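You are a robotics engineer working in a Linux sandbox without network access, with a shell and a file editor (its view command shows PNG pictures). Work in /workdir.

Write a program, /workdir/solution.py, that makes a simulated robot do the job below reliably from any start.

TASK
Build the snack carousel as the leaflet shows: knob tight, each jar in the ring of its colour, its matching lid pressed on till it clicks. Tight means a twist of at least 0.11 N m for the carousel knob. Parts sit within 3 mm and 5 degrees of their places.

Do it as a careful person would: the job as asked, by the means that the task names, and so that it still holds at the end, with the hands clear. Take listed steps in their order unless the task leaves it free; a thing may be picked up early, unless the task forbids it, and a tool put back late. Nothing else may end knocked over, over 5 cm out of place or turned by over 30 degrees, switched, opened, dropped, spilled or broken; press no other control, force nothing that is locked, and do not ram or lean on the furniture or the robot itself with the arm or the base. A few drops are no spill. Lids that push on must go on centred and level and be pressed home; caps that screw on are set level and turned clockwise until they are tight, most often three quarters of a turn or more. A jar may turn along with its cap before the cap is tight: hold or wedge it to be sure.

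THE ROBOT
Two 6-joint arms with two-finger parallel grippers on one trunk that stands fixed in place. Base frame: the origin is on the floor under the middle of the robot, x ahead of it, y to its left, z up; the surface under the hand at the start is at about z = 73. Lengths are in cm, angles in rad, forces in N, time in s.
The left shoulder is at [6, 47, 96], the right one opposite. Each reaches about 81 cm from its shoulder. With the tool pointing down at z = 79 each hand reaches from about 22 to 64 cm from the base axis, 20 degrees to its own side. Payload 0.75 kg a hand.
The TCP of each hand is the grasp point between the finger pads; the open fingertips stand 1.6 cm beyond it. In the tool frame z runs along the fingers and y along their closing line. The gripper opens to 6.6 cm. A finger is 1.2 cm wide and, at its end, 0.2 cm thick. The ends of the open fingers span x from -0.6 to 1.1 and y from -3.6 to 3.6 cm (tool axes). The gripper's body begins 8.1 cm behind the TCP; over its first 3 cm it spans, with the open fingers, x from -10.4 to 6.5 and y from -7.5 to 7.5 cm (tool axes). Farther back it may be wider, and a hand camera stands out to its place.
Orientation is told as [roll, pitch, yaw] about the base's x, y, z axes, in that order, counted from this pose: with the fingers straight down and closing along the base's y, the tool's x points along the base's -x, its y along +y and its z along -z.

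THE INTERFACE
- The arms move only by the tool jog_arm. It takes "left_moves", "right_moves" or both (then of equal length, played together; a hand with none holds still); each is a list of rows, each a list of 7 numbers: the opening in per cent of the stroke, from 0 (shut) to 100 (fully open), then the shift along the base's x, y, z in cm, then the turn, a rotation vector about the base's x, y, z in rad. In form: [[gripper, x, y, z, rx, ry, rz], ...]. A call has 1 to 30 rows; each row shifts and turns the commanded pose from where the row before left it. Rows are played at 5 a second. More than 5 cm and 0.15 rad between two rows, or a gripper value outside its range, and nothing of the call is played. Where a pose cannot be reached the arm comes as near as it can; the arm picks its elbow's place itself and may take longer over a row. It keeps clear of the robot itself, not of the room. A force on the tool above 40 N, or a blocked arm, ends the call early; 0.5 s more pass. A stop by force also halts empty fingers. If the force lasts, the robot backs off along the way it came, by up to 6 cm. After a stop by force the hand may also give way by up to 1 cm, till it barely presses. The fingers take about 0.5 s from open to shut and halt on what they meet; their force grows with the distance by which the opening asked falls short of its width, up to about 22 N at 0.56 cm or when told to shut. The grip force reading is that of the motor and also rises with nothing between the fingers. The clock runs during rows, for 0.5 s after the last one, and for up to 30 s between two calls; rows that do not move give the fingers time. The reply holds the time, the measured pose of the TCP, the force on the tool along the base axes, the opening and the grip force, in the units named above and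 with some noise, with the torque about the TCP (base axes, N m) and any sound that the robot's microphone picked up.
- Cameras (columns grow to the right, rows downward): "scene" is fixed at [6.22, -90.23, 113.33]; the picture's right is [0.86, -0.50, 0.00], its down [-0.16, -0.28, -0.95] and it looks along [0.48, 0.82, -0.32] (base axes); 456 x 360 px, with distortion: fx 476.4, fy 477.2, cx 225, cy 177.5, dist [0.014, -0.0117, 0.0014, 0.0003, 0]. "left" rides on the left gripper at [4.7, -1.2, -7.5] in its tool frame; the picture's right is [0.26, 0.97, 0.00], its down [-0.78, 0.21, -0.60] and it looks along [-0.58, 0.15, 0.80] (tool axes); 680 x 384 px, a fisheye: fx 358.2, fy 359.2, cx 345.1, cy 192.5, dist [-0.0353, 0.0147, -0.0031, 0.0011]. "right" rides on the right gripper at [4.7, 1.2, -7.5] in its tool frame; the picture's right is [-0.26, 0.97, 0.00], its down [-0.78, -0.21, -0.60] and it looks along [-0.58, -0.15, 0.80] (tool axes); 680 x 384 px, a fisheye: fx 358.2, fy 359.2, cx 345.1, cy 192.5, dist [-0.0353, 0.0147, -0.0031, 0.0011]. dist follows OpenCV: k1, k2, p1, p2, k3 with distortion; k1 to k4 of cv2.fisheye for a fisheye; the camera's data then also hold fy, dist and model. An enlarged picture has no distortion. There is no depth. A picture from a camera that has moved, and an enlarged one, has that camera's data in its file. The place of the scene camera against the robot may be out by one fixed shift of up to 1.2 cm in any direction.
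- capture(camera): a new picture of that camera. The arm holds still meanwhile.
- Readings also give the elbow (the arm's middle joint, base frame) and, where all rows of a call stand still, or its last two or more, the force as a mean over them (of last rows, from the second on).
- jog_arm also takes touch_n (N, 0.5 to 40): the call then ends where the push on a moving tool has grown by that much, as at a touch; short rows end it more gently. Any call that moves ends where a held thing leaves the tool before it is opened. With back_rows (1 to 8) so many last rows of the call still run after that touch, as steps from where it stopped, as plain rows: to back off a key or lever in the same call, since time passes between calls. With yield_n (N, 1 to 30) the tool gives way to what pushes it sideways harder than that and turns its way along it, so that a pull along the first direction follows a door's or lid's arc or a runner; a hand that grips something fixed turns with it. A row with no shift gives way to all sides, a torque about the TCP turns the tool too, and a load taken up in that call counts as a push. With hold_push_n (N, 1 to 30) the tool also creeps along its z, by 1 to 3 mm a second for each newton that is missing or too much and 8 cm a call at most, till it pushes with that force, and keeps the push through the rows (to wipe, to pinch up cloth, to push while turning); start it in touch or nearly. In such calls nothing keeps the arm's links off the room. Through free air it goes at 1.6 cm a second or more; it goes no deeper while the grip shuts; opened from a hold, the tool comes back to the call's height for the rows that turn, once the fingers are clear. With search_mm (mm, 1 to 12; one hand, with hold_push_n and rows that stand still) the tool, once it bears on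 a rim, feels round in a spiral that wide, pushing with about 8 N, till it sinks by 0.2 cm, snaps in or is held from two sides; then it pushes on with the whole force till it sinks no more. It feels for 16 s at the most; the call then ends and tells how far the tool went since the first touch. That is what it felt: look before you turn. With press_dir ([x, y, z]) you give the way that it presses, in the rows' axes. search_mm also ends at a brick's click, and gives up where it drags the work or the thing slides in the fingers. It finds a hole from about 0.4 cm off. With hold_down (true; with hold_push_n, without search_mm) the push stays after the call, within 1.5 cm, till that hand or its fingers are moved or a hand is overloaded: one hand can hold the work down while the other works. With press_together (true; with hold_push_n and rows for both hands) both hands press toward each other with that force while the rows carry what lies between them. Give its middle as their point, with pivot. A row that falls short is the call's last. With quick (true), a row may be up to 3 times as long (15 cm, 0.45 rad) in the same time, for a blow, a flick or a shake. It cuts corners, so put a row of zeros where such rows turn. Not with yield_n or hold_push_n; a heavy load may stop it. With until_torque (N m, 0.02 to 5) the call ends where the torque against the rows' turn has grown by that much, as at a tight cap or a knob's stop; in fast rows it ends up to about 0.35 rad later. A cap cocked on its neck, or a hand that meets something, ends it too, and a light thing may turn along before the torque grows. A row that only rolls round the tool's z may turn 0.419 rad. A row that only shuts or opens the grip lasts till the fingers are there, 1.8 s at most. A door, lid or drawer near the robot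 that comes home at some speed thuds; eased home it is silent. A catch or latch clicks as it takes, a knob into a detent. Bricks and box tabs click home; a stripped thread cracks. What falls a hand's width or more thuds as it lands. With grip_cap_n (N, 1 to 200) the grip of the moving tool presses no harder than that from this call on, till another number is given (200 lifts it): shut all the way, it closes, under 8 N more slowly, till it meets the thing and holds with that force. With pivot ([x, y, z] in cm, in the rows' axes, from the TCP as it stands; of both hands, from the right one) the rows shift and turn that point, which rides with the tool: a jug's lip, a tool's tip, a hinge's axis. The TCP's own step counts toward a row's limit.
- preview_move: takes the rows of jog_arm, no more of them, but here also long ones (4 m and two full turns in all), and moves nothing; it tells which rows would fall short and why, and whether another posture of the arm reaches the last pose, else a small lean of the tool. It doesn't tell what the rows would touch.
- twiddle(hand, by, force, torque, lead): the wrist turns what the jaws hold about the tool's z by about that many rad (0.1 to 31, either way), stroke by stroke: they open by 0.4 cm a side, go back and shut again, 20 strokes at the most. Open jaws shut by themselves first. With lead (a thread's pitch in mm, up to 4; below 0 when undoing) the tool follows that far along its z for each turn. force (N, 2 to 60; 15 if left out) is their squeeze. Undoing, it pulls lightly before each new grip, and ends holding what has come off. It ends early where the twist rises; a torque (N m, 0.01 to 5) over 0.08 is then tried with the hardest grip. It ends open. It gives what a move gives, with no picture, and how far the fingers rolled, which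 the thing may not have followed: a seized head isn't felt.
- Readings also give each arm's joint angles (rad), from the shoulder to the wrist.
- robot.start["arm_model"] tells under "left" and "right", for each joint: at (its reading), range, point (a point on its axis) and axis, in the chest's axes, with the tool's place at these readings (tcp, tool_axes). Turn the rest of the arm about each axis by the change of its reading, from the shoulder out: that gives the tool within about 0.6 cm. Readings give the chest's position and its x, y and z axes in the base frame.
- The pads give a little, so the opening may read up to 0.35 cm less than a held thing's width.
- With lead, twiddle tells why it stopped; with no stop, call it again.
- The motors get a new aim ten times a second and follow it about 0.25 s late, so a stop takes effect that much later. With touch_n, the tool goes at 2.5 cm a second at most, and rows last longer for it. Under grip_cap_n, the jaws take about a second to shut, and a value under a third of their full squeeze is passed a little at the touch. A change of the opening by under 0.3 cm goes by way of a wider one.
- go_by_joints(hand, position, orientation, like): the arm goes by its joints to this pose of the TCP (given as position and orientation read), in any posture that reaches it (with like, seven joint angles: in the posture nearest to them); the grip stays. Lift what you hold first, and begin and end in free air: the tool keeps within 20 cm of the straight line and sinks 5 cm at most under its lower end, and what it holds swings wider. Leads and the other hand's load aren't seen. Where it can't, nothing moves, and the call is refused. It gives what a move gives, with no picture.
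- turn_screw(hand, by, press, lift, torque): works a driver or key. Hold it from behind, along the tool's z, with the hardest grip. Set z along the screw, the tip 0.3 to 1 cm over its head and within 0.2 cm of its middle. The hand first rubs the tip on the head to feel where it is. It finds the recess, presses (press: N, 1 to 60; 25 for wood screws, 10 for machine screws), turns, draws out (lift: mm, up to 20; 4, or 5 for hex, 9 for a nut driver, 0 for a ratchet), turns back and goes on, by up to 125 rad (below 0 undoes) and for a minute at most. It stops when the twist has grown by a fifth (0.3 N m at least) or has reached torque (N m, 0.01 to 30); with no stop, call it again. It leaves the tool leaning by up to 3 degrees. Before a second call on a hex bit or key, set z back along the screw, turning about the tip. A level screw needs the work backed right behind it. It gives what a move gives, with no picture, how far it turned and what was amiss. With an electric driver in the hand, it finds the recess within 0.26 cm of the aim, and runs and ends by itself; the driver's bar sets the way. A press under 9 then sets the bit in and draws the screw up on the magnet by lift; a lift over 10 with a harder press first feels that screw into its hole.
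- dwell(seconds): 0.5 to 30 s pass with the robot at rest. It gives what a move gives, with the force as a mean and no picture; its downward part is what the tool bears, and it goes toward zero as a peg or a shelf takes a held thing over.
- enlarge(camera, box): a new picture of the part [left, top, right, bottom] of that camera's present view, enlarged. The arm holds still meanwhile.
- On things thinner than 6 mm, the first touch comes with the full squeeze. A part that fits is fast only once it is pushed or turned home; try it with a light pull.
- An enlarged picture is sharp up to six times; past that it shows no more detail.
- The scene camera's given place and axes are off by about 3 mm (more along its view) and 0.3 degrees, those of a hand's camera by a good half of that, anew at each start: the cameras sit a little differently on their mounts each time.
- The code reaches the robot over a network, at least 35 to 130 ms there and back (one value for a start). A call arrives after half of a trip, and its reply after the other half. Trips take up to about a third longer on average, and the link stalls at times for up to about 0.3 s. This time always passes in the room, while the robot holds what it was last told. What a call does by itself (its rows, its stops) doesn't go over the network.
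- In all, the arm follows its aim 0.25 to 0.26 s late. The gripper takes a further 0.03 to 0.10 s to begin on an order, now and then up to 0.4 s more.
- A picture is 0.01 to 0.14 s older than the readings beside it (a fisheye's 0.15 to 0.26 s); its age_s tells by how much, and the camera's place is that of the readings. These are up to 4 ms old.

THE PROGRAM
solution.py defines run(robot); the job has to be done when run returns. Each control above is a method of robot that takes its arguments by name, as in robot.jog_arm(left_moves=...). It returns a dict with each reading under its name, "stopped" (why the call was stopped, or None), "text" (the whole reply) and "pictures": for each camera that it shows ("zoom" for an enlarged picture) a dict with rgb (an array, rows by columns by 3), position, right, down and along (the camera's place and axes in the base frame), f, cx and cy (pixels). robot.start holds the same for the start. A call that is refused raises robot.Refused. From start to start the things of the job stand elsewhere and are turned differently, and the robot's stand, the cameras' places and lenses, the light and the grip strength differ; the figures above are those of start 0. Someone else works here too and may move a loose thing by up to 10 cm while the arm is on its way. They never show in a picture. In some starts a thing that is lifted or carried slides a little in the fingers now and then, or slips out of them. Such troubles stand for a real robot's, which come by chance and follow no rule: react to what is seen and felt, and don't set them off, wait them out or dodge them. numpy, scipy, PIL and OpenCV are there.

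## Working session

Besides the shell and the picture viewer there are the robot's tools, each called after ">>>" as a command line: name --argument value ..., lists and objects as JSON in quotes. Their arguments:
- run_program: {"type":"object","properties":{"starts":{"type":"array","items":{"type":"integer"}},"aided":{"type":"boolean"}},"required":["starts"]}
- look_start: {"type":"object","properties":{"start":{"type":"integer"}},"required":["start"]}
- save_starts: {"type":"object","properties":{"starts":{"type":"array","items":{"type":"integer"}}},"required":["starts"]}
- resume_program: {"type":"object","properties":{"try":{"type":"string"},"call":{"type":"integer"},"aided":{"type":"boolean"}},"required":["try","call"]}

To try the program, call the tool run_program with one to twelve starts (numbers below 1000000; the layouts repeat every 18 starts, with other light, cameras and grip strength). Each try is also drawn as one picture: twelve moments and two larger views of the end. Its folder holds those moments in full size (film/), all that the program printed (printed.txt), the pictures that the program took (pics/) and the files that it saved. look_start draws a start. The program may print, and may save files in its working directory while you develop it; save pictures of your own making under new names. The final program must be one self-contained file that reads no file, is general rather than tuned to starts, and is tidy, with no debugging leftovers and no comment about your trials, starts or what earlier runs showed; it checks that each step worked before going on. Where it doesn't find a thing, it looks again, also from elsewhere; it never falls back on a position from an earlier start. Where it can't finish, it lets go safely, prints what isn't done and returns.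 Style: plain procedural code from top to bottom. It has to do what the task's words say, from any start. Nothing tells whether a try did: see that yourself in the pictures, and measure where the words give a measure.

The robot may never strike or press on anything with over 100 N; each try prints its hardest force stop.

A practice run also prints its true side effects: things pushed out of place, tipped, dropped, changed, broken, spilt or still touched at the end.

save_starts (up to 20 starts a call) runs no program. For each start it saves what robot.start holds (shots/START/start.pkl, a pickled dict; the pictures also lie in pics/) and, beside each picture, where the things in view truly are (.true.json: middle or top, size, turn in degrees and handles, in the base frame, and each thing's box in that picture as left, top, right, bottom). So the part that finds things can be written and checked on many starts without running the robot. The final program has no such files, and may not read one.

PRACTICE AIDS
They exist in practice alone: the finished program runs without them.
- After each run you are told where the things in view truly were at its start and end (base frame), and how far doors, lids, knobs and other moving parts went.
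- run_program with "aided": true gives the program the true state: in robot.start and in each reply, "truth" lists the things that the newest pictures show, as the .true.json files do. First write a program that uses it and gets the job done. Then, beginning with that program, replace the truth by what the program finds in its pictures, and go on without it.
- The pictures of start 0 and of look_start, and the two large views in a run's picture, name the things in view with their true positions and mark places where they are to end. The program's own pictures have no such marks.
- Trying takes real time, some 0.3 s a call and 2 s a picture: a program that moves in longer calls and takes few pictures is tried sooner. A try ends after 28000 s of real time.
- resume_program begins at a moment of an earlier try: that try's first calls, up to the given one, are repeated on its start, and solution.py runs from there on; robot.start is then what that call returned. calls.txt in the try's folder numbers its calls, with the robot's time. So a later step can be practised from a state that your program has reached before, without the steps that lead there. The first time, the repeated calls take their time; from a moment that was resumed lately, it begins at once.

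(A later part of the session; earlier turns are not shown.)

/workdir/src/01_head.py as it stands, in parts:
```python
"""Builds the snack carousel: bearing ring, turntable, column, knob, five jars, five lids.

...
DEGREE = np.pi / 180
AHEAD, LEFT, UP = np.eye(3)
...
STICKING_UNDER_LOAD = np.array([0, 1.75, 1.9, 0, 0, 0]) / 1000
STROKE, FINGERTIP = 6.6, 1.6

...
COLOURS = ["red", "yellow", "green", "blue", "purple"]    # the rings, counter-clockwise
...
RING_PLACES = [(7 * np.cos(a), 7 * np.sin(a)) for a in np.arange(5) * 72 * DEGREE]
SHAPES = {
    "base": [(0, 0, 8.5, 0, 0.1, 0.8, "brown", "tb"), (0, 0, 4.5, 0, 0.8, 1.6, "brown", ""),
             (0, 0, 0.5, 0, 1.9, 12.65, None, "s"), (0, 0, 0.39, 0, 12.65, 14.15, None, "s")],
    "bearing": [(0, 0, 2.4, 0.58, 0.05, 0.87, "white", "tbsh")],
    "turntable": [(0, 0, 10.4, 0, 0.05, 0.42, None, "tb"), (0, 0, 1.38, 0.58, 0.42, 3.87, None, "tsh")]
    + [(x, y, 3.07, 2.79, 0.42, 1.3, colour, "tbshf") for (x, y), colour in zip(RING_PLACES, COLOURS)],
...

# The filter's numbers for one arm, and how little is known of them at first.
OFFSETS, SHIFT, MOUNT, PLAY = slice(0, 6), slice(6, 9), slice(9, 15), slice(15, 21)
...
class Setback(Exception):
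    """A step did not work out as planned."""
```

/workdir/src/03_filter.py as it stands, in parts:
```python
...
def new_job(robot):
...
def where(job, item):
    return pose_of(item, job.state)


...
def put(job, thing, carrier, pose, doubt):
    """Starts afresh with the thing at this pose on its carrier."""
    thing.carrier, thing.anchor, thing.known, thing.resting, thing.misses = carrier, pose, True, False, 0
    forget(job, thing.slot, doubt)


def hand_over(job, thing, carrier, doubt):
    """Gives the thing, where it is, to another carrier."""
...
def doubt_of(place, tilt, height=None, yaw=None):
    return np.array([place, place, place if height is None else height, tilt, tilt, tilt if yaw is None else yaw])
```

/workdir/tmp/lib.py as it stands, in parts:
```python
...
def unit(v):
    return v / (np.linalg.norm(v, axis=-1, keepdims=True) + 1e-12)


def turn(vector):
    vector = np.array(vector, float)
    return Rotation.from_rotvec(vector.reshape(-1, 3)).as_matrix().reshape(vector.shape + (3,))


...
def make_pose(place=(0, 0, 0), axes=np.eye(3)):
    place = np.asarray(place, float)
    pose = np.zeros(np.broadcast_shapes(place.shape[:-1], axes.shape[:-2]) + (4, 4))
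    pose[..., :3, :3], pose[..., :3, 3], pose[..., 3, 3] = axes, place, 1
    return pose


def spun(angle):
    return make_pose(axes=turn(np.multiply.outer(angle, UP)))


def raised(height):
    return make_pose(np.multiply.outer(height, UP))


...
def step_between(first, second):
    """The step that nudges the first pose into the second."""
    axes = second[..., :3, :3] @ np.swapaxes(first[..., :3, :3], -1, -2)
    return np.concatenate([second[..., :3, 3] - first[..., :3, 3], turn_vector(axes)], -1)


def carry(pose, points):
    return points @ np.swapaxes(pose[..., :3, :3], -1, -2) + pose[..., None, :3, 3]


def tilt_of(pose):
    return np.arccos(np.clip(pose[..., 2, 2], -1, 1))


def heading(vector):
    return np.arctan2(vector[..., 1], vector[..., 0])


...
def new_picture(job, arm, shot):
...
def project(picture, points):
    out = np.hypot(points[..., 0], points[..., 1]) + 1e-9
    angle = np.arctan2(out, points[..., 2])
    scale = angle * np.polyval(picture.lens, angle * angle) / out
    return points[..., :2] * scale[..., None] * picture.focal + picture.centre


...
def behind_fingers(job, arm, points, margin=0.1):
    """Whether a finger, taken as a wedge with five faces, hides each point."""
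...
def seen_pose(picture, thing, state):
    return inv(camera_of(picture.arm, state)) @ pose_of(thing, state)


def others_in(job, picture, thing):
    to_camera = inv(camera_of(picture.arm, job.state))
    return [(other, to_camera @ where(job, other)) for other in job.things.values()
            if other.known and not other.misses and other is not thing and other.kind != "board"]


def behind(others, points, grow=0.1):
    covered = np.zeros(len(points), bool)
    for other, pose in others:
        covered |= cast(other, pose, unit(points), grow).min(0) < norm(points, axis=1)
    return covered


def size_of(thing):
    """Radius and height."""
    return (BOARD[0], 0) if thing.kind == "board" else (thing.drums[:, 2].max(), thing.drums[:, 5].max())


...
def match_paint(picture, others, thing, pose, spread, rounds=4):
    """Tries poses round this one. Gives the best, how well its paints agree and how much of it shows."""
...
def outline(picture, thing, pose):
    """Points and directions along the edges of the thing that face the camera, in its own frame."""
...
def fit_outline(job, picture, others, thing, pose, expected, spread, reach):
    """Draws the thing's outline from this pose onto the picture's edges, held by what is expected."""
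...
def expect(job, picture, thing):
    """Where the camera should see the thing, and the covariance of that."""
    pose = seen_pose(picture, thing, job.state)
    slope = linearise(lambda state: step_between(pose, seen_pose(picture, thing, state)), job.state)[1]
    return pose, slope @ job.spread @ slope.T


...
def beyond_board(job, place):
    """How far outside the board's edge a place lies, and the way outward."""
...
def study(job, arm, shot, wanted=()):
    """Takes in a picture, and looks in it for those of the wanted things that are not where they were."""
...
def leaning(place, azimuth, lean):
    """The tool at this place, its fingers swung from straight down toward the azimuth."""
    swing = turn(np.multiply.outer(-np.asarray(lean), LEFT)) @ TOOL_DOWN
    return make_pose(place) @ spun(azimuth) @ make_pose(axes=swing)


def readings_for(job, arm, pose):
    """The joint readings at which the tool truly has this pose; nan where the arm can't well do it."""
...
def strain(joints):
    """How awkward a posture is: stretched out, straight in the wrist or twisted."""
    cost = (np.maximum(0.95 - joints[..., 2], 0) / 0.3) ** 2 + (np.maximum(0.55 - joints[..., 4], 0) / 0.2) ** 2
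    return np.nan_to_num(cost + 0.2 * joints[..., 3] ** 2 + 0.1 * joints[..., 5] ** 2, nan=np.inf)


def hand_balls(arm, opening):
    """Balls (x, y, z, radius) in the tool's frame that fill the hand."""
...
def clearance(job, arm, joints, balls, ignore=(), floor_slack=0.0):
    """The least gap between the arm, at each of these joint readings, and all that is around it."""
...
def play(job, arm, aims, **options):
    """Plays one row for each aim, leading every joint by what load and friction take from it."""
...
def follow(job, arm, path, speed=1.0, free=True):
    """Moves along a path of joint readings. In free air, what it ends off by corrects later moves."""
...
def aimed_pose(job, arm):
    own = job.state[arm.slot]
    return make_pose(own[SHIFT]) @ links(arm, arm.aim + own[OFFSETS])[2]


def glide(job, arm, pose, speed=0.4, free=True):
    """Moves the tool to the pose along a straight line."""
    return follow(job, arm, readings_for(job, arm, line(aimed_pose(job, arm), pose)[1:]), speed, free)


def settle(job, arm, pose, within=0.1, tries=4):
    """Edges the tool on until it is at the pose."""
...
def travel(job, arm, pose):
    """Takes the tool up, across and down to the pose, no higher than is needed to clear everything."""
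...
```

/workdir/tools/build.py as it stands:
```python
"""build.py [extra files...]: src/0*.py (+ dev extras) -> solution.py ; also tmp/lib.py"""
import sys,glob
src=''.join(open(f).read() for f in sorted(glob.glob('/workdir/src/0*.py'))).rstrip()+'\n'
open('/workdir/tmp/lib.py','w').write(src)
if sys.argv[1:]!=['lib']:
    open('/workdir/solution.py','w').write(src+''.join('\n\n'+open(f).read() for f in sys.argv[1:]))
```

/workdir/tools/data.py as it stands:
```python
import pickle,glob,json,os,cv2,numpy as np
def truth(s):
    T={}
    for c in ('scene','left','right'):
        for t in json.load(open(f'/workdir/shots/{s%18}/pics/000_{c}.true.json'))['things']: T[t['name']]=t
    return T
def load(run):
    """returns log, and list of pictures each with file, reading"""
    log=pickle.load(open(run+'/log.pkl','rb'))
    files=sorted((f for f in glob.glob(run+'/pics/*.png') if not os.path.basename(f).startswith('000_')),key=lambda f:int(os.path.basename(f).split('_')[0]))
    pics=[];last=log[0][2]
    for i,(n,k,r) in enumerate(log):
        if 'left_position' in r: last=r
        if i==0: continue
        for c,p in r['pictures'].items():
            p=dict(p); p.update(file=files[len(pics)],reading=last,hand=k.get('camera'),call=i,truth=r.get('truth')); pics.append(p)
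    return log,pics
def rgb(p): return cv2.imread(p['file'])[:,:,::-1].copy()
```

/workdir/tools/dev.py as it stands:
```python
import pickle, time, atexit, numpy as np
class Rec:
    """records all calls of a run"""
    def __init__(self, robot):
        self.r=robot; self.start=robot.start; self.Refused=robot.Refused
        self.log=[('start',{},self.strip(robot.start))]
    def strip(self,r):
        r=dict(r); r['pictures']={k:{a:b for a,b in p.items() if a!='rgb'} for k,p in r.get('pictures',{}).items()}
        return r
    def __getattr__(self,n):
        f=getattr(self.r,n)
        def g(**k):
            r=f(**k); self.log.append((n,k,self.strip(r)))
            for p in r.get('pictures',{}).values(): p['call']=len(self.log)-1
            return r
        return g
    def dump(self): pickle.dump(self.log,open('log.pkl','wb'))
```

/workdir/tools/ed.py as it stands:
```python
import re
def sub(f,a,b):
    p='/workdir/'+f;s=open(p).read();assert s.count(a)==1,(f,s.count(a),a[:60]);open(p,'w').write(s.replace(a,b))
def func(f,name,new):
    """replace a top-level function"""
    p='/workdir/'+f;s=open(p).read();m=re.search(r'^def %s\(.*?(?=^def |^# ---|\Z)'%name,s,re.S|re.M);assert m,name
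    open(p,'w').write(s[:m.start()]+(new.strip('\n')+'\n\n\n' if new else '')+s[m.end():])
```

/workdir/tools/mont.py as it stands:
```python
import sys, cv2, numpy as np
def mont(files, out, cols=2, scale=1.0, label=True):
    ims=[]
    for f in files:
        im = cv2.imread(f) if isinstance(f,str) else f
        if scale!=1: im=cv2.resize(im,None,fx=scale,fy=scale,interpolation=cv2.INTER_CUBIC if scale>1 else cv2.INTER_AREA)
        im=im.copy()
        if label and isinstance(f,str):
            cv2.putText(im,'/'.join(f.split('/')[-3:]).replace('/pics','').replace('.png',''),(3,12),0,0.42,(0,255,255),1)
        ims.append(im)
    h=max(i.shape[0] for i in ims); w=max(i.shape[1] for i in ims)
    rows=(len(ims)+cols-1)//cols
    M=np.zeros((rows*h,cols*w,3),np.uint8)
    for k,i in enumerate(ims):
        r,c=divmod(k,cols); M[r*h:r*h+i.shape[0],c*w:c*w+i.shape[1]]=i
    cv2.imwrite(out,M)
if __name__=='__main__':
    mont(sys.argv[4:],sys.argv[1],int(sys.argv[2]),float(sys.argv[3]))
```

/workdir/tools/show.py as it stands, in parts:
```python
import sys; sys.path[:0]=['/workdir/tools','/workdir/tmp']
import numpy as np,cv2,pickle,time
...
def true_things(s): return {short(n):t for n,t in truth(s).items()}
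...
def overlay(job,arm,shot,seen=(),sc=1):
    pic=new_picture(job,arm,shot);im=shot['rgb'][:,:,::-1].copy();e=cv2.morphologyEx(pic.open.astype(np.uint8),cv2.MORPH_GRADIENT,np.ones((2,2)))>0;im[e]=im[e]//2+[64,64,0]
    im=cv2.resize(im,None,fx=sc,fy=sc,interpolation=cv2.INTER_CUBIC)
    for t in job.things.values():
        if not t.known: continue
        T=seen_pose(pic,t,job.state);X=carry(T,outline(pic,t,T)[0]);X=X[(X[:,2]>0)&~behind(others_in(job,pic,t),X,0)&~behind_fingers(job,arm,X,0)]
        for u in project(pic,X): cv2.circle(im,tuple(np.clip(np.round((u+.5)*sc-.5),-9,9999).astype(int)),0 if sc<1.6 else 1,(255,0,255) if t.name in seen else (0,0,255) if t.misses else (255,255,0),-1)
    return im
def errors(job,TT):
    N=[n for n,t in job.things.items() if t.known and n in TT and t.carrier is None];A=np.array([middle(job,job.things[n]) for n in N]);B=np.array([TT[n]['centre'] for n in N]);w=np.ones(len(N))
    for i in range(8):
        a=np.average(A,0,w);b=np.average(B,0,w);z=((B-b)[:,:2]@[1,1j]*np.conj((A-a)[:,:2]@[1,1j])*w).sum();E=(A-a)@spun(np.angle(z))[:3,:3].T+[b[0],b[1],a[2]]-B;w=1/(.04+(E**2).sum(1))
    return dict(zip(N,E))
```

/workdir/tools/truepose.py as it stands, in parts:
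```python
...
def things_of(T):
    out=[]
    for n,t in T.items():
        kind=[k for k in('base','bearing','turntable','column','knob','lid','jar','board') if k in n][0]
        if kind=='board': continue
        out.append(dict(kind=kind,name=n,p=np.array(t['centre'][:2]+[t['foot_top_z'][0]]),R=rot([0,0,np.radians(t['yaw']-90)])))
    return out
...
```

```bash
cd /workdir && cat > src/06_planning.py <<'E'
# ---------------------------------------------------------------- planning
# The parts are round, so a hand may take one from any side and set it down from any other.
# Only the lean of the fingers against the part's axis stays as it is.

def unspun(pose):
    """The pose without its turn about its own axis."""
    return make_pose(pose[:3, 3], turn(unit(np.cross(UP, pose[:3, 2])) * tilt_of(pose)))


def grip_at(thing, pose, azimuth, lean):
    """The tool's pose when it pinches the thing, which has this pose."""
    height, depth, _ = GRIPS[thing.kind]
    return unspun(pose) @ leaning(height * UP, azimuth, lean) @ make_pose([-PAD_MIDDLE, 0, depth - FINGERTIP])


def grip_costs(job, arm, thing, pose, rise, slack, ways=WAYS):
    """How ill each way (azimuth, lean) serves to hold the thing here, to lift it, and to leave it."""
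    tools = grip_at(thing, pose, *ways.T)
    poses = [tools @ raised(-back) for back in (0, STAND_OFF / 2, STAND_OFF)] + [raised(rise / 2) @ tools,
                                                                                 raised(rise) @ tools]
    joints = readings_for(job, arm, np.array(poses))
    joints[:, ~np.isfinite(joints).all((0, 2))] = np.nan
    balls = hand_balls(arm, min(GRIPS[thing.kind][2] + slack, STROKE))
    gaps = np.minimum(clearance(job, arm, joints, balls[4:], [thing.name]).min(0),
                      clearance(job, arm, joints, balls[:4], [thing.name], 2).min(0) + 0.3)
    return strain(joints).max(0) + np.where(gaps > 0.1, 2 * np.clip(1.3 - gaps, 0, 2) ** 2, np.inf)


E
python3 - <<'E'
import sys; sys.path.insert(0,'/workdir/tools')
from ed import *
sub('src/01_head.py','STROKE, FINGERTIP = 6.6, 1.6','STROKE, FINGERTIP, PAD_MIDDLE = 6.6, 1.6, 0.3')
sub('src/01_head.py',"# The filter's numbers",'''# Where each part is pinched: how high on its axis, how far behind the fingertips, and its width there.
GRIPS = {"bearing": (0.65, 0.3, 4.8), "turntable": (2.7, 1.0, 2.76), "column": (4.4, 1.0, 2.36),
         "knob": (2.15, 0.8, 3.2), "jar": (4.6, 1.2, 5.4), "lid": (2.0, 0.35, 1.78)}
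WAYS = np.array([(azimuth, lean) for lean in range(0, 71, 5) for azimuth in range(-180, 180, 10)]) * DEGREE
STAND_OFF = 6.0

# The filter's numbers''')
E
cat > tools/fake.py <<'E'
from show import *
def fake_job(s):
    st=pickle.load(open(f'/workdir/shots/{s}/start.pkl','rb'));job=new_job(Record(start=st));TT=true_things(s)
    put(job,job.things['board'],None,make_pose([*TT['board']['centre'][:2],73.9]),doubt_of(0,0))
    for n,t in job.things.items():
        if n=='board': continue
        if n not in TT: print('  no truth',s,n);continue
        c=np.array(TT[n]['centre']);tl=TT[n]['tilt']
        if tl>50: T=make_pose(c,turn(np.pi/2*AHEAD))@raised(-3.5)
        elif tl>3:
            b,o=beyond_board(job,c);T=make_pose(c,turn(tl*DEGREE*np.cross(UP,o)))@raised(-TT[n]['size'][2]/2)
        else: T=make_pose([*c[:2],TT[n]['foot_top_z'][0]])@spun((TT[n]['yaw']-90)*DEGREE)
        put(job,t,None,T,doubt_of(0,0))
    return job
E
cat > tools/plan_test.py <<'E'
from fake import *
def best(job,arm,t,seat,rise):
    a=grip_costs(job,arm,t,where(job,t),3,1.2).reshape(-1,36);b=grip_costs(job,arm,t,seat,rise,.8).reshape(-1,36)
    c=a.min(1)+b.min(1)+.5*WAYS[::36,1]**2;i=c.argmin()
    return c[i],i*5,a[i].argmin()*10-180,b[i].argmin()*10-180
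for s in map(int,sys.argv[1:]):
    job=fake_job(s);L,R=job.arms.values();T=job.things;base=where(job,T['base']);t0=time.time();out=[]
    for n,h in (('bearing',1.9),('turntable',2.8),('column',6.7),('knob',12.65)):
        if T[n].known: out.append('%s %.1f l%d %d>%d'%(n[:3],*best(job,L,T[n],base@raised(h),15.5-h)))
        put(job,T[n],T['base'],raised(h),doubt_of(0,0))
    az=heading(R.shoulder-base[:3,3])
    for kind,h in(('jar',.42),('lid',6.4)):
      for k,c in enumerate(COLOURS):
        put(job,T['turntable'],T['base'],inv(base)@make_pose(base[:3,3])@raised(2.8)@spun(az-k*72*DEGREE),doubt_of(0,0))
        t=T[c+' '+kind];seat=make_pose([*RING_PLACES[k],h])
        if t.known: out.append('%s %.1f l%d %d>%d'%(c[0]+kind[0],*best(job,R,t,where(job,T['turntable'])@seat,3)))
        put(job,t,T['turntable'],seat,doubt_of(0,0))
    print(s,base[:2,3],'%.0fs'%(time.time()-t0),' | '.join(out))
E
python3 tools/build.py lib; export OMP_NUM_THREADS=1; cd tools; (python3 plan_test.py 0 1 2 3 4 5 6 7 8 > ../tmp/a.txt 2>&1 &  python3 plan_test.py 9 10 11 12 13 14 15 16 17 > ../tmp/b.txt 2>&1; wait); cat ../tmp/a.txt ../tmp/b.txt
```

```text
0 [47.  0.] 3s bea 0.6 l25 -100>-50 | tur 0.4 l25 -70>-50 | col 0.7 l25 10>-50 | kno 0.8 l25 -120>-50 | rj 0.0 l5 30>50 | yj 0.7 l35 30>80 | gj 0.0 l5 0>60 | bj 0.0 l5 30>60 | pj 0.0 l10 10>50 | rl 0.3 l5 40>50 | yl 0.3 l5 20>50 | gl 0.4 l5 -20>50 | bl 0.3 l5 -20>50 | pl 0.3 l5 50>50
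1 [47.  0.] 3s bea 0.9 l25 -110>-50 | tur 0.5 l25 -70>-50 | col 0.2 l25 -10>-50 | kno 0.8 l25 -130>-50 | rj 0.0 l5 30>50 | yj 0.0 l5 40>60 | gj 0.0 l10 30>50 | bj 0.5 l35 30>80 | pj 0.1 l5 50>50 | rl 0.3 l5 70>50 | yl 0.3 l5 60>50 | gl 0.3 l5 30>50 | bl 0.3 l5 -20>50 | pl 0.4 l5 -50>50
2 [42.  5.] 3s bea 1.3 l25 -150>-70 | tur 0.6 l25 -80>-30 | col 0.1 l5 -60>-50 | kno 0.6 l10 -140>-50 | rj 0.0 l5 50>60 | yj 0.0 l5 40>60 | gj 0.0 l5 40>60 | bj 0.0 l5 20>60 | pj 0.2 l10 -20>60 | rl 0.3 l5 50>60 | yl 0.3 l5 40>60 | gl 0.8 l10 130>60 | bl 0.7 l5 160>60 | pl 0.5 l5 140>60
3 [52.  0.] 2s bea 1.2 l30 0>-50 | tur 0.6 l30 10>-50 | col 0.9 l35 -150>-50 | kno 0.9 l30 50>-50 | rj 0.0 l10 20>50 | yj 1.8 l50 30>120 | gj 0.0 l10 50>50 | bj 0.2 l10 -50>50 | pj 1.1 l40 -80>20 | rl 0.3 l15 60>50 | yl 0.3 l10 30>50 | gl 0.3 l15 20>50 | bl 0.6 l10 -30>50 | pl 0.3 l15 30>50
4 [52.  5.] 2s bea 1.0 l25 40>-40 | tur 0.3 l25 -60>-40 | col 0.4 l25 -100>-40 | kno 0.8 l25 -110>-40 | rj 0.1 l20 30>50 | yj 0.3 l20 0>50 | gj 0.1 l25 30>50 | bj 0.2 l20 -30>50 | pj 0.1 l20 20>50 | rl 0.4 l20 60>50 | yl 0.4 l20 20>50 | gl 0.8 l20 -80>50 | bl 0.4 l20 30>50 | pl 0.5 l20 80>50
5 [47.  0.] 3s bea 1.1 l25 150>-50 | tur 0.4 l25 -70>-50 | col 0.8 l25 -100>-50 | kno 0.5 l25 -110>-50 | rj 0.0 l5 40>50 | yj 0.0 l5 60>60 | gj 0.0 l10 30>50 | bj 0.0 l5 30>60 | pj 1.4 l40 30>20 | rl 0.6 l5 -50>50 | yl 0.7 l15 170>50 | gl 0.3 l5 -10>50 | bl 0.3 l5 20>50 | pl 0.3 l5 40>50
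6 [52.  5.] 2s bea 0.5 l25 -50>-40 | tur 0.5 l25 40>-40 | col 0.3 l25 -30>-40 | kno 0.8 l25 80>-40 | rj 0.1 l20 30>50 | yj 0.1 l20 40>50 | gj 0.1 l30 30>50 | bj 0.3 l20 90>50 | pj 0.1 l20 -30>50 | rl 0.5 l20 30>50 | yl 0.5 l20 0>50 | gl 0.6 l20 -60>50 | bl 0.6 l35 30>40 | pl 0.8 l20 100>50
7 [47.  0.] 2s bea 1.0 l25 -130>-50 | tur 0.5 l25 -70>-50 | col 0.2 l25 -50>-50 | kno 0.8 l25 -120>-50 | rj 0.0 l5 0>50 | yj 0.0 l5 -10>60 | gj 0.0 l10 30>50 | bj 0.1 l25 30>50 | pj 0.0 l10 10>50 | rl 0.3 l5 30>50 | yl 0.3 l5 60>50 | gl 0.7 l10 -110>50 | bl 0.6 l5 -40>50 | pl 0.7 l15 170>50
8 [47.6  2.8] 2s bea 0.6 l25 -100>-50 | tur 0.5 l25 -70>-50 | col 0.7 l20 -90>-50 | kno 0.6 l20 -110>-50 | rj 1.1 l40 10>20 | yj 0.0 l10 40>50 | gj 0.0 l10 30>50 | bj 0.3 l5 70>60 | pj 0.0 l10 0>50 | rl 0.7 l10 110>50 | yl 0.5 l10 100>50 | gl 0.3 l10 10>50 | bl 0.4 l20 20>50 | pl 0.6 l10 150>50
9 [48.9  3.8] 3s bea 0.9 l25 -110>-50 | tur 0.4 l25 20>-50 | col 0.6 l20 -110>-50 | kno 0.1 l20 -70>-50 | rj 0.1 l20 30>50 | yj 0.0 l15 40>50 | gj 0.0 l15 10>50 | bj 0.1 l10 30>50 | pj 0.0 l15 20>50 | rl 0.4 l15 90>50 | yl 0.7 l15 120>50 | gl 0.8 l15 -80>50 | bl 0.8 l15 -50>50 | pl 0.5 l15 -60>50
10 [47.  0.] 3s bea 1.0 l25 -130>-50 | tur 0.4 l25 20>-50 | col 0.3 l25 -90>-50 | kno 0.8 l25 50>-50 | rj 0.0 l5 20>50 | yj 0.0 l0 40>60 | gj 0.1 l20 20>50 | bj 0.0 l5 30>60 | pj 0.0 l10 20>50 | rl 0.3 l5 60>50 | yl 0.3 l5 30>50 | gl 0.3 l5 0>50 | bl 0.3 l20 10>50 | pl 0.3 l5 50>50
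11 [47.  0.] 3s bea 0.7 l25 -100>-50 | tur 0.4 l25 20>-50 | col 0.8 l25 -110>-50 | kno 0.8 l25 -130>-50 | rj 0.0 l5 40>50 | yj 0.0 l5 30>60 | gj 0.0 l10 50>50 | bj 0.0 l5 30>60 | pj 0.0 l10 -10>50 | rl 0.3 l5 50>50 | yl 0.3 l5 30>50 | gl 0.6 l5 -100>50 | bl 0.3 l5 -20>50 | pl 0.3 l5 40>50
12 [52.  5.] 2s bea 1.1 l25 -80>-40 | tur 0.3 l25 -60>-40 | col 0.6 l25 -100>-40 | kno 0.8 l25 60>-40 | rj inf l0 -180>-180 | yj 0.1 l20 50>50 | gj 0.3 l20 10>50 | bj 0.1 l20 30>50 | pj 0.1 l20 10>50 | rl 0.4 l20 110>50 | yl 0.6 l20 -40>50 | gl 0.7 l20 90>50 | bl 0.4 l20 40>50 | pl 0.4 l20 20>50
13 [47.  0.] 3s bea 1.2 l25 -130>-50 | tur 0.4 l25 -70>-50 | col 0.6 l25 -120>-50 | kno 0.3 l20 -80>-50 | rj 0.0 l5 30>50 | yj 0.0 l5 30>60 | gj 0.0 l10 30>50 | bj 0.0 l0 20>60 | pj 0.0 l10 40>50 | rl 0.3 l5 50>50 | yl 0.3 l5 0>50 | gl 0.3 l5 0>50 | bl 0.3 l5 20>50 | pl 0.3 l5 40>50
14 [52.  5.] 2s bea 0.9 l25 -180>-40 | tur 0.3 l25 -60>-40 | col 0.8 l25 60>-40 | kno 0.8 l25 -80>-40 | rj 0.1 l20 40>50 | yj 0.3 l20 10>50 | gj 0.2 l30 20>50 | bj 0.1 l20 30>50 | pj 0.1 l20 10>50 | rl 0.7 l20 80>50 | yl 0.5 l20 -30>50 | gl 0.8 l20 110>50 | bl 0.8 l20 -70>50 | pl 0.4 l20 60>50
15 [47.  0.] 2s bea 1.0 l25 100>-50 | tur 0.4 l25 -70>-50 | col 0.8 l25 -140>-50 | kno 0.7 l25 -120>-50 | rj 0.0 l5 20>50 | yj 0.0 l10 70>50 | gj 1.0 l40 30>90 | bj 0.0 l0 0>60 | pj 0.0 l10 10>50 | rl 0.3 l5 60>50 | yl 0.7 l5 -50>50 | gl 0.3 l5 30>50 | bl 0.3 l20 10>50 | pl 0.3 l5 40>50
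16 [47.  0.] 2s bea 0.7 l25 -100>-50 | tur 0.4 l25 -70>-50 | col 0.4 l25 -100>-50 | kno 0.7 l25 30>-50 | rj 0.0 l5 40>50 | yj 0.5 l30 40>70 | gj 0.0 l10 30>50 | bj 0.0 l5 10>60 | pj 0.1 l20 10>50 | rl 0.3 l5 60>50 | yl 0.3 l5 0>50 | gl 0.8 l10 -110>50 | bl 0.3 l5 20>50 | pl 0.3 l5 40>50
17 [52.  5.] 2s bea 0.6 l25 -130>-40 | tur 0.3 l25 -60>-40 | col 0.8 l25 60>-40 | kno 0.6 l20 20>-40 | rj 0.3 l20 10>50 | yj 0.1 l20 60>50 | gj 0.1 l20 30>50 | bj 0.8 l40 30>80 | pj 0.1 l20 30>50 | rl 0.6 l20 70>50 | yl 0.8 l20 70>50 | gl 0.4 l20 30>50 | bl 0.9 l20 160>50 | pl 0.4 l20 20>50
```

```bash
cd /workdir && cat > src/07_skills.py <<'E'
# ------------------------------------------------------------------ skills

def lookout(arm, number):
    x, y, z, azimuth, lean = LOOKOUTS[number]
    return leaning([x, y * arm.sign, z], azimuth * DEGREE * arm.sign, lean * DEGREE)


def swing_to(job, arm, pose):
    """Goes by the joints, from one pose high over the table to another."""
    follow(job, arm, np.linspace(arm.aim, readings_for(job, arm, pose), 20)[1:])


def survey(job):
    left, right = job.arms.values()
    swing_to(job, left, lookout(left, PARKED))
    for arm, numbers in ((right, [0, 1, 5, 3, 4, 2]), (left, [0, 1, 3, 2])):
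        for number in numbers:
            swing_to(job, arm, lookout(arm, number))
            look(job, arm, job.things.values())


def set_grip(job, arm, width, **options):
    arm.grip = np.clip(100 * width / STROKE, 0, 100)
    return play(job, arm, [arm.aim] * 2, **options)


def choose_way(job, arm, thing, seat, rise):
    """The best way to take the thing so that it can also be set on the seat."""
    taking = grip_costs(job, arm, thing, where(job, thing), 3, 1.4)
    setting = grip_costs(job, arm, thing, seat, rise, 0.8).reshape(-1, 36).min(1).repeat(36)
    costs = taking + setting + 0.5 * WAYS[:, 1] ** 2
    if not np.isfinite(costs.min()):
        raise Setback(f"no way to take the {thing.name}")
    return WAYS[costs.argmin()]


def pick(job, arm, thing, way):
    width = GRIPS[thing.kind][2]
    arm.grip = min(100 * (width + 1.4) / STROKE, 100)
    travel(job, arm, grip_at(thing, where(job, thing), *way) @ raised(-STAND_OFF))
    look(job, arm, [thing])
    glide(job, arm, grip_at(thing, where(job, thing), *way) @ raised(-2.5))
    look(job, arm, [thing])
    glide(job, arm, grip_at(thing, where(job, thing), *way), 0.25)
    settle(job, arm, grip_at(thing, where(job, thing), *way))
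    look(job, arm)
    set_grip(job, arm, 0)
    hand_over(job, thing, arm, doubt_of(0.15, 0.03))
    arm.held, arm.lean = thing, way[1]
    look(job, arm)
    glide(job, arm, raised(3) @ aimed_pose(job, arm))
    look(job, arm)


E
python3 - <<'E'
import sys; sys.path.insert(0,'/workdir/tools')
from ed import *
sub('src/01_head.py',"STAND_OFF = 6.0\n",'''STAND_OFF = 6.0

# Poses from which the right hand overlooks the table (x, y, z, azimuth, lean); the left mirrors them.
LOOKOUTS = [(24, -25, 103, 5, -8), (27, -9, 102, 25, -8), (25, -44, 102, 5, -5),
            (45, -28, 100, 0, 0), (43, -46, 100, 20, 15), (42, -14, 101, -10, 20)]
PARKED = 2
''')
E
cat > dev/harness.py <<'E'
import sys,os,pickle,traceback,time; sys.path.insert(0,'/workdir/tools')
from dev import Rec
np.set_printoptions(precision=2,suppress=True,linewidth=200)
def short(n): return n.replace('carousel ','').replace(' snack','').replace('jar lid','lid').replace(' ring','')
def dev_middle(job,t):
    T=where(job,t);h={'knob':3.3,'lid':2.7,'base':14.2,'board':-.9,'bearing':.9,'turntable':3.9}.get(t.kind) or size_of(t)[1];return T[:3,3]+T[:3,2]*h/2
def ncall(job): return job.robot.first+len(job.robot.log)-1
def save_job(job,name):
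    r=job.robot;job.robot=None;pickle.dump(job,open(name,'wb'));job.robot=r
def mark(job,name=''):
    save_job(job,f'jobs/at{ncall(job)}.pkl');print(f'## {name} call {ncall(job)}')
def dev_overlay(job,arm,shot,seen=(),sc=1.5):
    pic=new_picture(job,arm,shot);im=cv2.resize(shot['rgb'][:,:,::-1],None,fx=sc,fy=sc,interpolation=cv2.INTER_CUBIC)
    for t in job.things.values():
        if not t.known: continue
        T=seen_pose(pic,t,job.state);X=carry(T,outline(pic,t,T)[0]);X=X[X[:,2]>0]
        if len(X): X=X[~behind(others_in(job,pic,t),X,0)&~behind_fingers(job,arm,X,0)]
        for u in project(pic,X): cv2.circle(im,tuple(np.clip(np.round((u+.5)*sc-.5),-9,9999).astype(int)),1,(255,0,255) if t.name in seen else (0,0,255) if t.misses else (255,255,0),-1)
    return im
def look(job,arm,wanted=()):
    r=job.robot.capture(camera=arm.name);shot=r['pictures'][arm.name];n=ncall(job)
    save_job(job,f'jobs/pre{n}.pkl');pickle.dump((arm.name,shot,[t.name for t in wanted],r.get('truth')),open(f'jobs/shot{n}.pkl','wb'))
    seen=study(job,arm,shot,wanted);save_job(job,f'jobs/at{n}.pkl')
    print(f'  look {n}',arm.name[0],' '.join(''.join(w[:2] for w in s.split()) for s in seen),'| miss',[t.name for t in job.things.values() if t.misses])
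    return seen
def dev_job(robot,resume=None):
    os.makedirs('jobs',exist_ok=True);robot=Rec(robot);robot.first=0
    if resume is None: return new_job(robot)
    job=pickle.load(open(f'/workdir/runs/{resume[0]}/jobs/at{resume[1]}.pkl','rb'));job.robot=robot;robot.first=resume[1];return job
def last(job): return job.robot.log[-1][2]
def tell(job,arm,what=''):
    r=[r for n,k,r in job.robot.log if 'left_position' in r][-1];known=('left','right','chest','time_s','text','pictures','truth')
    print(f'  {ncall(job)} {what} t={r["time_s"]} lag',step_between(aimed_pose(job,arm),where(job,arm))*[1,1,1,57,57,57],'F',arm.load,'open',arm.opening,r[arm.name+'_gripper_force'],{k:v for k,v in r.items() if not k.startswith(known) and v is not None})
def run(robot):
    job=dev_job(robot,RESUME)
    try: main(job)
    except Exception: traceback.print_exc(file=sys.stdout)
    finally: job.robot.dump()
RESUME=None
E
cat > dev/e1.py <<'E'
def main(job):
    L,R=job.arms.values();T=job.things
    survey(job);mark(job,'survey')
    t=T['bearing'];seat=where(job,T['base'])@raised(1.9)
    way=choose_way(job,L,t,seat,13.5);print(way/DEGREE)
    pick(job,L,t,way);tell(job,L,'picked');mark(job,'picked')
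    print(inv(where(job,L))@where(job,t))
E
cat > tools/ov.py <<'E'
"""ov.py run calls... [-c cols] [-s scale] [-raw]: overlays of looks of a dev run -> tmp/a.png"""
from show import *
import glob
a=sys.argv[1:];opt={'-c':2,'-s':1.0}
for k in opt:
    if k in a: i=a.index(k);opt[k]=float(a[i+1]);del a[i:i+2]
raw='-raw' in a;a=[x for x in a if x!='-raw']
run=glob.glob('/workdir/runs/'+a[0]+'*')[0];ims=[]
for n in a[1:]:
    job=pickle.load(open(f'{run}/jobs/at{n}.pkl','rb'));pre=pickle.load(open(f'{run}/jobs/pre{n}.pkl','rb'));hand,shot,wanted,tr=pickle.load(open(f'{run}/jobs/shot{n}.pkl','rb'))
    seen=[k for k,t in job.things.items() if t.sightings>pre.things[k].sightings]
    im=cv2.resize(shot['rgb'][:,:,::-1],None,fx=opt['-s'],fy=opt['-s']) if raw else overlay(job,job.arms[hand],shot,seen,opt['-s'])
    im=np.ascontiguousarray(im);cv2.putText(im,n,(4,16),0,.55,(0,255,255),2);ims.append(im)
mont(ims,'/workdir/tmp/a.png',int(opt['-c']),1)
E
python3 tools/build.py dev/harness.py dev/e1.py
```

```text
(no output)
```

>>> run_program --starts '[0]' --aided true

```text
start 0: the program ran to its end; ended at 54 s after 31 calls; force stops 0; side effects: carousel ring is still touched; picture: runs/013_start0/film.png
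truly, at the start (base frame, cm): carousel base middle [47.0, 0.0, 81.0], turned -90.0 degrees; bearing ring middle [28.8, -2.6, 74.3], turned 178.0 degrees; carousel turntable middle [48.0, 24.5, 75.8], turned -65.0 degrees; carousel column middle [29.5, 22.6, 76.9], turned 38.0 degrees; red snack jar middle [56.7, -21.2, 77.4], turned -23.0 degrees; yellow snack jar middle [72.6, -31.0, 76.5], turned 151.0 degrees; green snack jar middle [58.0, -44.8, 76.5], turned -94.0 degrees; blue snack jar middle [46.5, -21.4, 77.4], turned 105.0 degrees; purple snack jar middle [58.4, -33.7, 77.4], turned -86.0 degrees; carousel knob middle [30.8, 34.0, 75.5], turned 76.0 degrees; red jar lid middle [34.5, -24.2, 75.2], turned 13.0 degrees; yellow jar lid middle [46.6, -29.8, 75.2], turned 112.0 degrees; green jar lid middle [36.2, -35.2, 75.2], turned -108.0 degrees; blue jar lid middle [41.3, -44.6, 74.3], turned 83.0 degrees; purple jar lid middle [35.0, -16.4, 75.2], turned 177.0 degrees; carousel board middle [43.5, 0.0, 73.4], turned -90.0 degrees
truly, at the end (base frame, cm): carousel base middle [47.0, 0.0, 81.0], turned -90.0 degrees; bearing ring middle [29.2, -2.6, 77.2], turned 179.0 degrees; carousel turntable middle [48.0, 24.5, 75.8], turned -65.0 degrees; carousel column middle [29.5, 22.6, 76.9], turned 38.0 degrees; red snack jar middle [56.7, -21.2, 77.4], turned -22.0 degrees; yellow snack jar middle [72.6, -31.0, 76.5], turned 151.0 degrees; green snack jar middle [58.0, -44.8, 76.5], turned -94.0 degrees; blue snack jar middle [46.5, -21.4, 77.4], turned 105.0 degrees; purple snack jar middle [58.4, -33.7, 77.4], turned -86.0 degrees; carousel knob middle [30.8, 34.0, 75.5], turned 76.0 degrees; red jar lid middle [34.5, -24.2, 75.2], turned 13.0 degrees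; yellow jar lid middle [46.6, -29.8, 75.2], turned 112.0 degrees; green jar lid middle [36.2, -35.2, 75.2], turned -108.0 degrees; blue jar lid middle [41.3, -44.6, 74.3], turned 83.0 degrees; purple jar lid middle [35.0, -16.4, 75.2], turned 177.0 degrees; carousel board middle [43.5, 0.0, 73.4], turned -90.0 degrees
  look 3 r bo | miss []
  look 5 r bo ba grli reli blli puli be | miss []
  look 7 r bo grli blli yeli reja yeja puja | miss []
  look 9 r bo ba yeli blli reja yeja puja | miss []
  look 11 r ba yeli reja yeja puja grja blja | miss []
  look 13 r yeli grli blli puli yeja grja puja be | miss []
  look 15 l bo be tu co kn | miss []
  look 17 l bo ba tu reja yeja be co kn | miss []
  look 19 l bo ba tu tu | miss []
  look 21 l bo be co kn | miss []
## survey call 21
[-100.   25.]
  look 23 l bo ba reli grli blli puli | miss []
  look 25 l bo ba reli grli blli puli | miss []
  look 27 l bo reli grli blli puli | miss []
  look 29 l bo reli grli blli puli | miss []
  look 31 l bo ba reli grli blli puli | miss []
  31 picked t=53.6 lag [-0.07 -0.03  0.01 -0.   -0.04 -0.01] F [ 4.4  -6.   -5.   -0.06 -0.07 -0.04] open 4.55 22.4 {}
## picked call 31
[[ 0.17  0.89 -0.42  0.59]
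 [ 0.98 -0.18  0.01  0.07]
 [-0.07 -0.42 -0.91  1.93]
 [ 0.    0.    0.    1.  ]]
```

```bash
cd /workdir/tools && python3 ov.py 013 23 25 27 29 31 15
```

```text
(no output)
```

View /workdir/tmp/a.png

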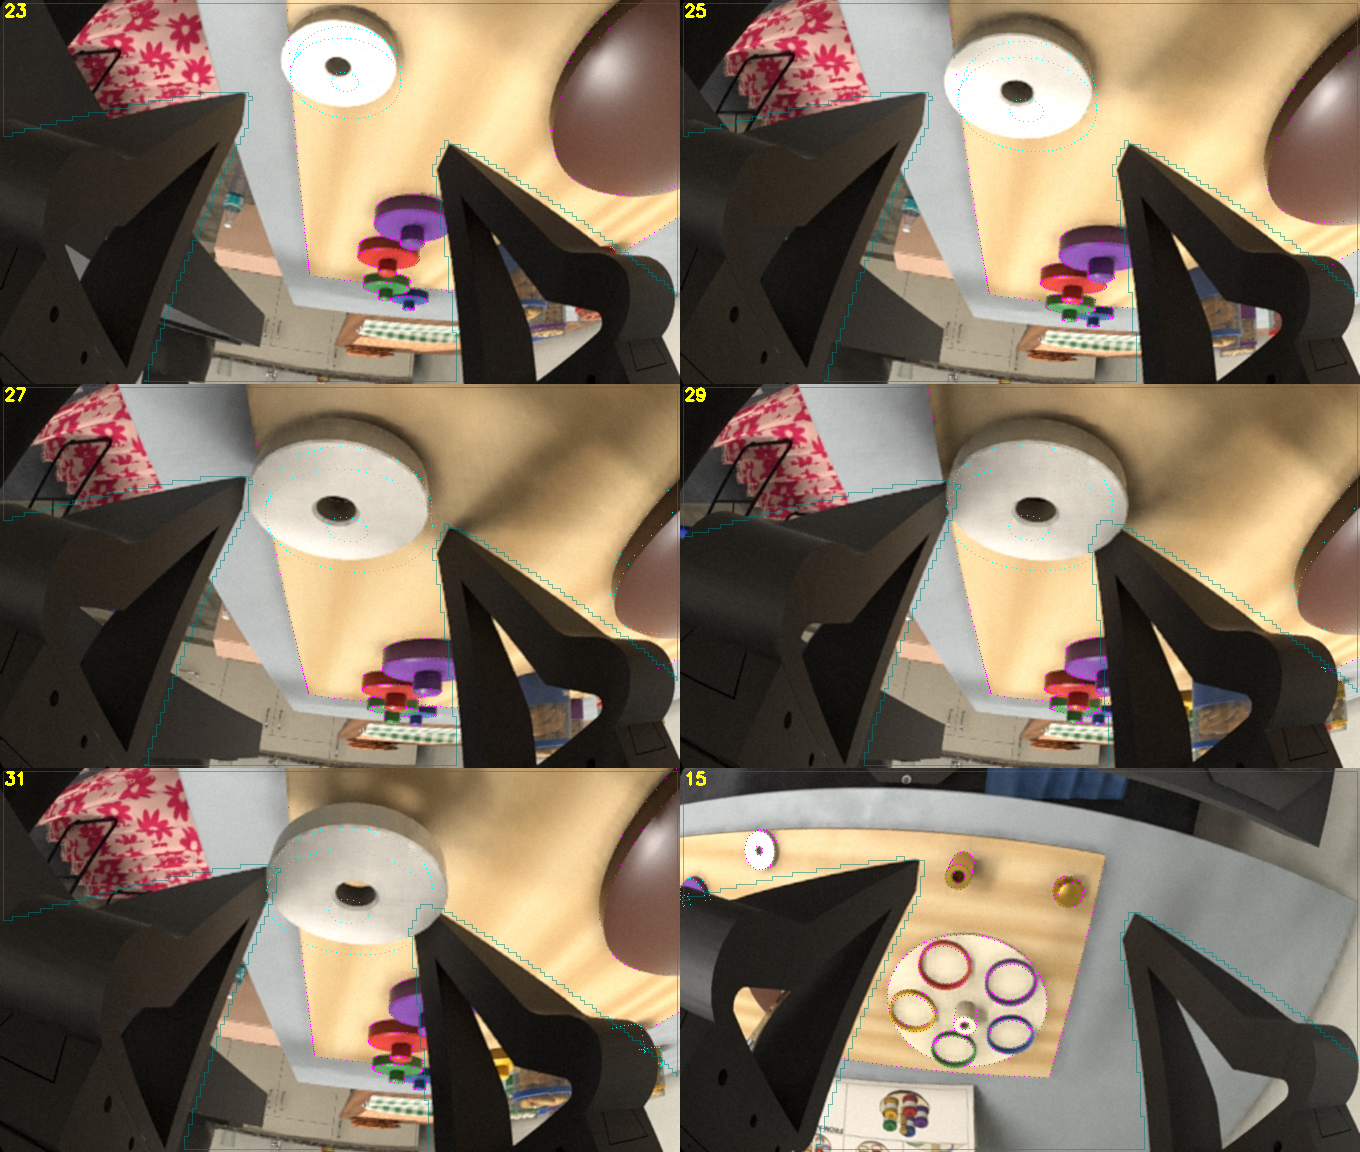

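```bash
cd /workdir/tools && cat > rp.py <<'E'
"""helpers for replaying dev runs"""
from show import *
import glob,os
def rundir(r): return glob.glob('/workdir/runs/'+r+'*')[0]
def looks(r): return sorted(int(os.path.basename(f)[4:-4]) for f in glob.glob(rundir(r)+'/jobs/shot*.pkl'))
def refresh(job):
    for t in job.things.values():
        sh=lib.SHAPES.get(t.kind,[]);t.drums=np.array([d[:6] for d in sh]);t.edges=[d[7] for d in sh];t.paints=[t.colour if d[6]=='own' else d[6] for d in sh]
    return job
def get(r,n,which='pre'):
    job=refresh(pickle.load(open(f'{rundir(r)}/jobs/{which}{n}.pkl','rb')));hand,shot,wanted,tr=pickle.load(open(f'{rundir(r)}/jobs/shot{n}.pkl','rb'))
    return job,job.arms[hand],shot,[job.things[w] for w in wanted],tr
E
python3 - <<'E'
from rp import *
TT=true_things(0)
for n in looks('013'):
    job,arm,shot,w,tr=get('013',n,'at');t=job.things['bearing']
    if t.known: print(n,errors(job,TT)['bearing'],tilt_of(where(job,t))/DEGREE,np.sqrt(np.diag(job.spread))[t.slot],t.resting,t.worth)
for n in (23,25,27,31):
    job,arm,shot,w,tr=get('013',n);t=job.things['bearing'];pic=new_picture(job,arm,shot)
    e,sp=expect(job,pic,t);o=others_in(job,pic,t)
    m=match_paint(pic,o,t,e,2*sp+np.diag(doubt_of(.4,0,.1)**2),3)
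    print(n,{k:v for k,v in vars(m).items() if k!='pose'},step_between(e,m.pose))
    for s in (sp,sp+np.diag(doubt_of(.5,.05)**2)):
        f=fit_outline(job,pic,o,t,m.pose,e,s,5);print('   ',f.score,f.surprise,step_between(e,f.pose))
print(tr if not isinstance(tr,list) else tr[:2])
E
```

```text
5 [-0.03  0.09  0.05] 0.000767359195424049 [0.61 0.51 0.03 0.   0.   0.1 ] True 0.6653496942910926
7 [-0.06  0.15  0.05] 0.0010996223408334415 [0.51 0.43 0.03 0.   0.   0.1 ] True 0.6653496942910926
9 [-0.06  0.13  0.05] 0.0010031567858932815 [0.51 0.43 0.03 0.   0.   0.1 ] True 0.6653496942910926
11 [-0.07  0.13  0.05] 0.0009153663982438068 [0.49 0.41 0.03 0.   0.   0.1 ] True 0.6653496942910926
13 [-0.07  0.13  0.04] 0.003721846203762799 [0.49 0.41 0.03 0.   0.   0.1 ] True 0.6653496942910926
15 [-0.05  0.1   0.04] 0.005030159507619353 [0.35 0.34 0.03 0.   0.   0.1 ] True 0.6653496942910926
17 [-0.03  0.08  0.04] 0.004925354605250828 [0.34 0.33 0.02 0.   0.   0.1 ] True 0.6653496942910926
19 [-0.03  0.08  0.04] 0.0051585060246498015 [0.33 0.33 0.02 0.   0.   0.1 ] True 0.6653496942910926
21 [ 0.17 -0.66  0.05] 0.002528654431032474 [0.33 0.34 0.03 0.   0.   0.11] True 0.6653496942910926
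23 [ 0.2  -0.71  0.05] 0.002684671104883176 [0.33 0.34 0.03 0.   0.   0.11] True 0.6653496942910926
25 [ 0.21 -0.73  0.05] 0.0027210021944804597 [0.33 0.34 0.03 0.   0.   0.11] True 0.6653496942910926
27 [ 0.21 -0.73  0.05] 0.0027422622079381824 [0.33 0.34 0.03 0.   0.   0.11] True 0.6653496942910926Traceback (most recent call last):
  File "<stdin>", line 5, in <module>
KeyError: 'bearing'
```

```bash
cd /workdir/tools && python3 - <<'E'
from rp import *
ims=[]
for n in (21,23,25,27,31):
    job,arm,shot,w,tr=get('013',n);t=job.things['bearing'];pic=new_picture(job,arm,shot)
    e,sp=expect(job,pic,t);o=others_in(job,pic,t)
    m=match_paint(pic,o,t,e,2*sp+np.diag(doubt_of(.4,0,.1)**2),3)
    print(n,np.sqrt(np.diag(sp)),{k:round(float(v),2) for k,v in vars(m).items() if k!='pose'},step_between(e,m.pose))
    for s in (sp,sp+np.diag(doubt_of(.5,.05)**2)):
        f=fit_outline(job,pic,o,t,m.pose,e,s,5);print('   ',f.score,f.surprise,step_between(e,f.pose))
    if n in(21,23): ims+=[overlay(job,arm,shot),np.uint8(pic.paints[7]*255)[:,:,None].repeat(3,2)]
mont(ims,'../tmp/a.png',2,1)
print(tr if not isinstance(tr,list) else tr[:2])
E
```

```text
21 [0.07 0.09 0.13 0.   0.05 0.08] {'score': 0.8, 'gain': 0.18, 'evenness': 0.98, 'shown': 0.55, 'whole': 0.54} [-0.08  0.34 -0.32  0.   -0.01  0.01]
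    0.28765037159935675 14.88390468261059 [-0.09  0.23 -0.33  0.   -0.    0.  ]
    0.5832628668777116 0.949443577069494 [-0.29  0.28 -0.28  0.    0.01  0.  ]
23 [0.1  0.13 0.21 0.01 0.1  0.05] {'score': 0.76, 'gain': 0.19, 'evenness': 1.0, 'shown': 1.0, 'whole': 1.0} [-0.23 -0.29 -0.1  -0.   -0.03  0.01]
    0.5295813276347716 18.86605553321313 [-0.22 -0.34 -0.64  0.01  0.01 -0.01]
    0.4282542880721913 5.161868447582675 [-0.28 -0.3  -0.07  0.09  0.02  0.01]
25 [0.07 0.05 0.1  0.01 0.1  0.05] {'score': 0.7, 'gain': 0.24, 'evenness': 0.97, 'shown': 1.0, 'whole': 1.0} [-0.26 -0.42  0.1   0.01 -0.11  0.06]
    0.05889137434474852 0.36049864287562067 [-0.01  0.    0.01  0.    0.   -0.  ]
    0.4195377245119387 5.46159204114932 [-0.4  -0.43 -0.21  0.09  0.01 -0.  ]
27 [0.07 0.05 0.1  0.01 0.1  0.05] {'score': 0.72, 'gain': 0.13, 'evenness': 0.9, 'shown': 1.0, 'whole': 0.98} [-0.22 -0.18 -0.07  0.   -0.03  0.02]
    0.0834580523534947 1.3674997117962384 [-0.03 -0.03 -0.06 -0.    0.   -0.  ]
    0.35100798241221115 3.253647409892355 [-0.28 -0.33 -0.1   0.07  0.   -0.01]
31 [0.16 0.16 0.18 0.03 0.1  0.06] {'score': 0.7, 'gain': 0.27, 'evenness': 0.87, 'shown': 0.94, 'whole': 0.9} [ 0.46 -0.21  0.28  0.05 -0.04 -0.  ]
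    0.28631189215883235 7.9743833315477906 [ 0.17 -0.26  0.04  0.05  0.   -0.  ]
    0.3243481282091152 2.9816216869236594 [ 0.24 -0.19 -0.2   0.09  0.01 -0.01]
[{'name': 'carousel base', 'centre': [47.0, 0.0, 81.0], 'size': [17.0, 17.0, 14.2], 'yaw': -90.0, 'tilt': 0, 'foot_top_z': [73.9, 88.1]}, {'name': 'bearing ring', 'centre': [29.2, -2.6, 77.2], 'size': [4.8, 4.8, 0.9], 'yaw': 179.0, 'tilt': 0, 'foot_top_z': [76.8, 77.7]}]
```

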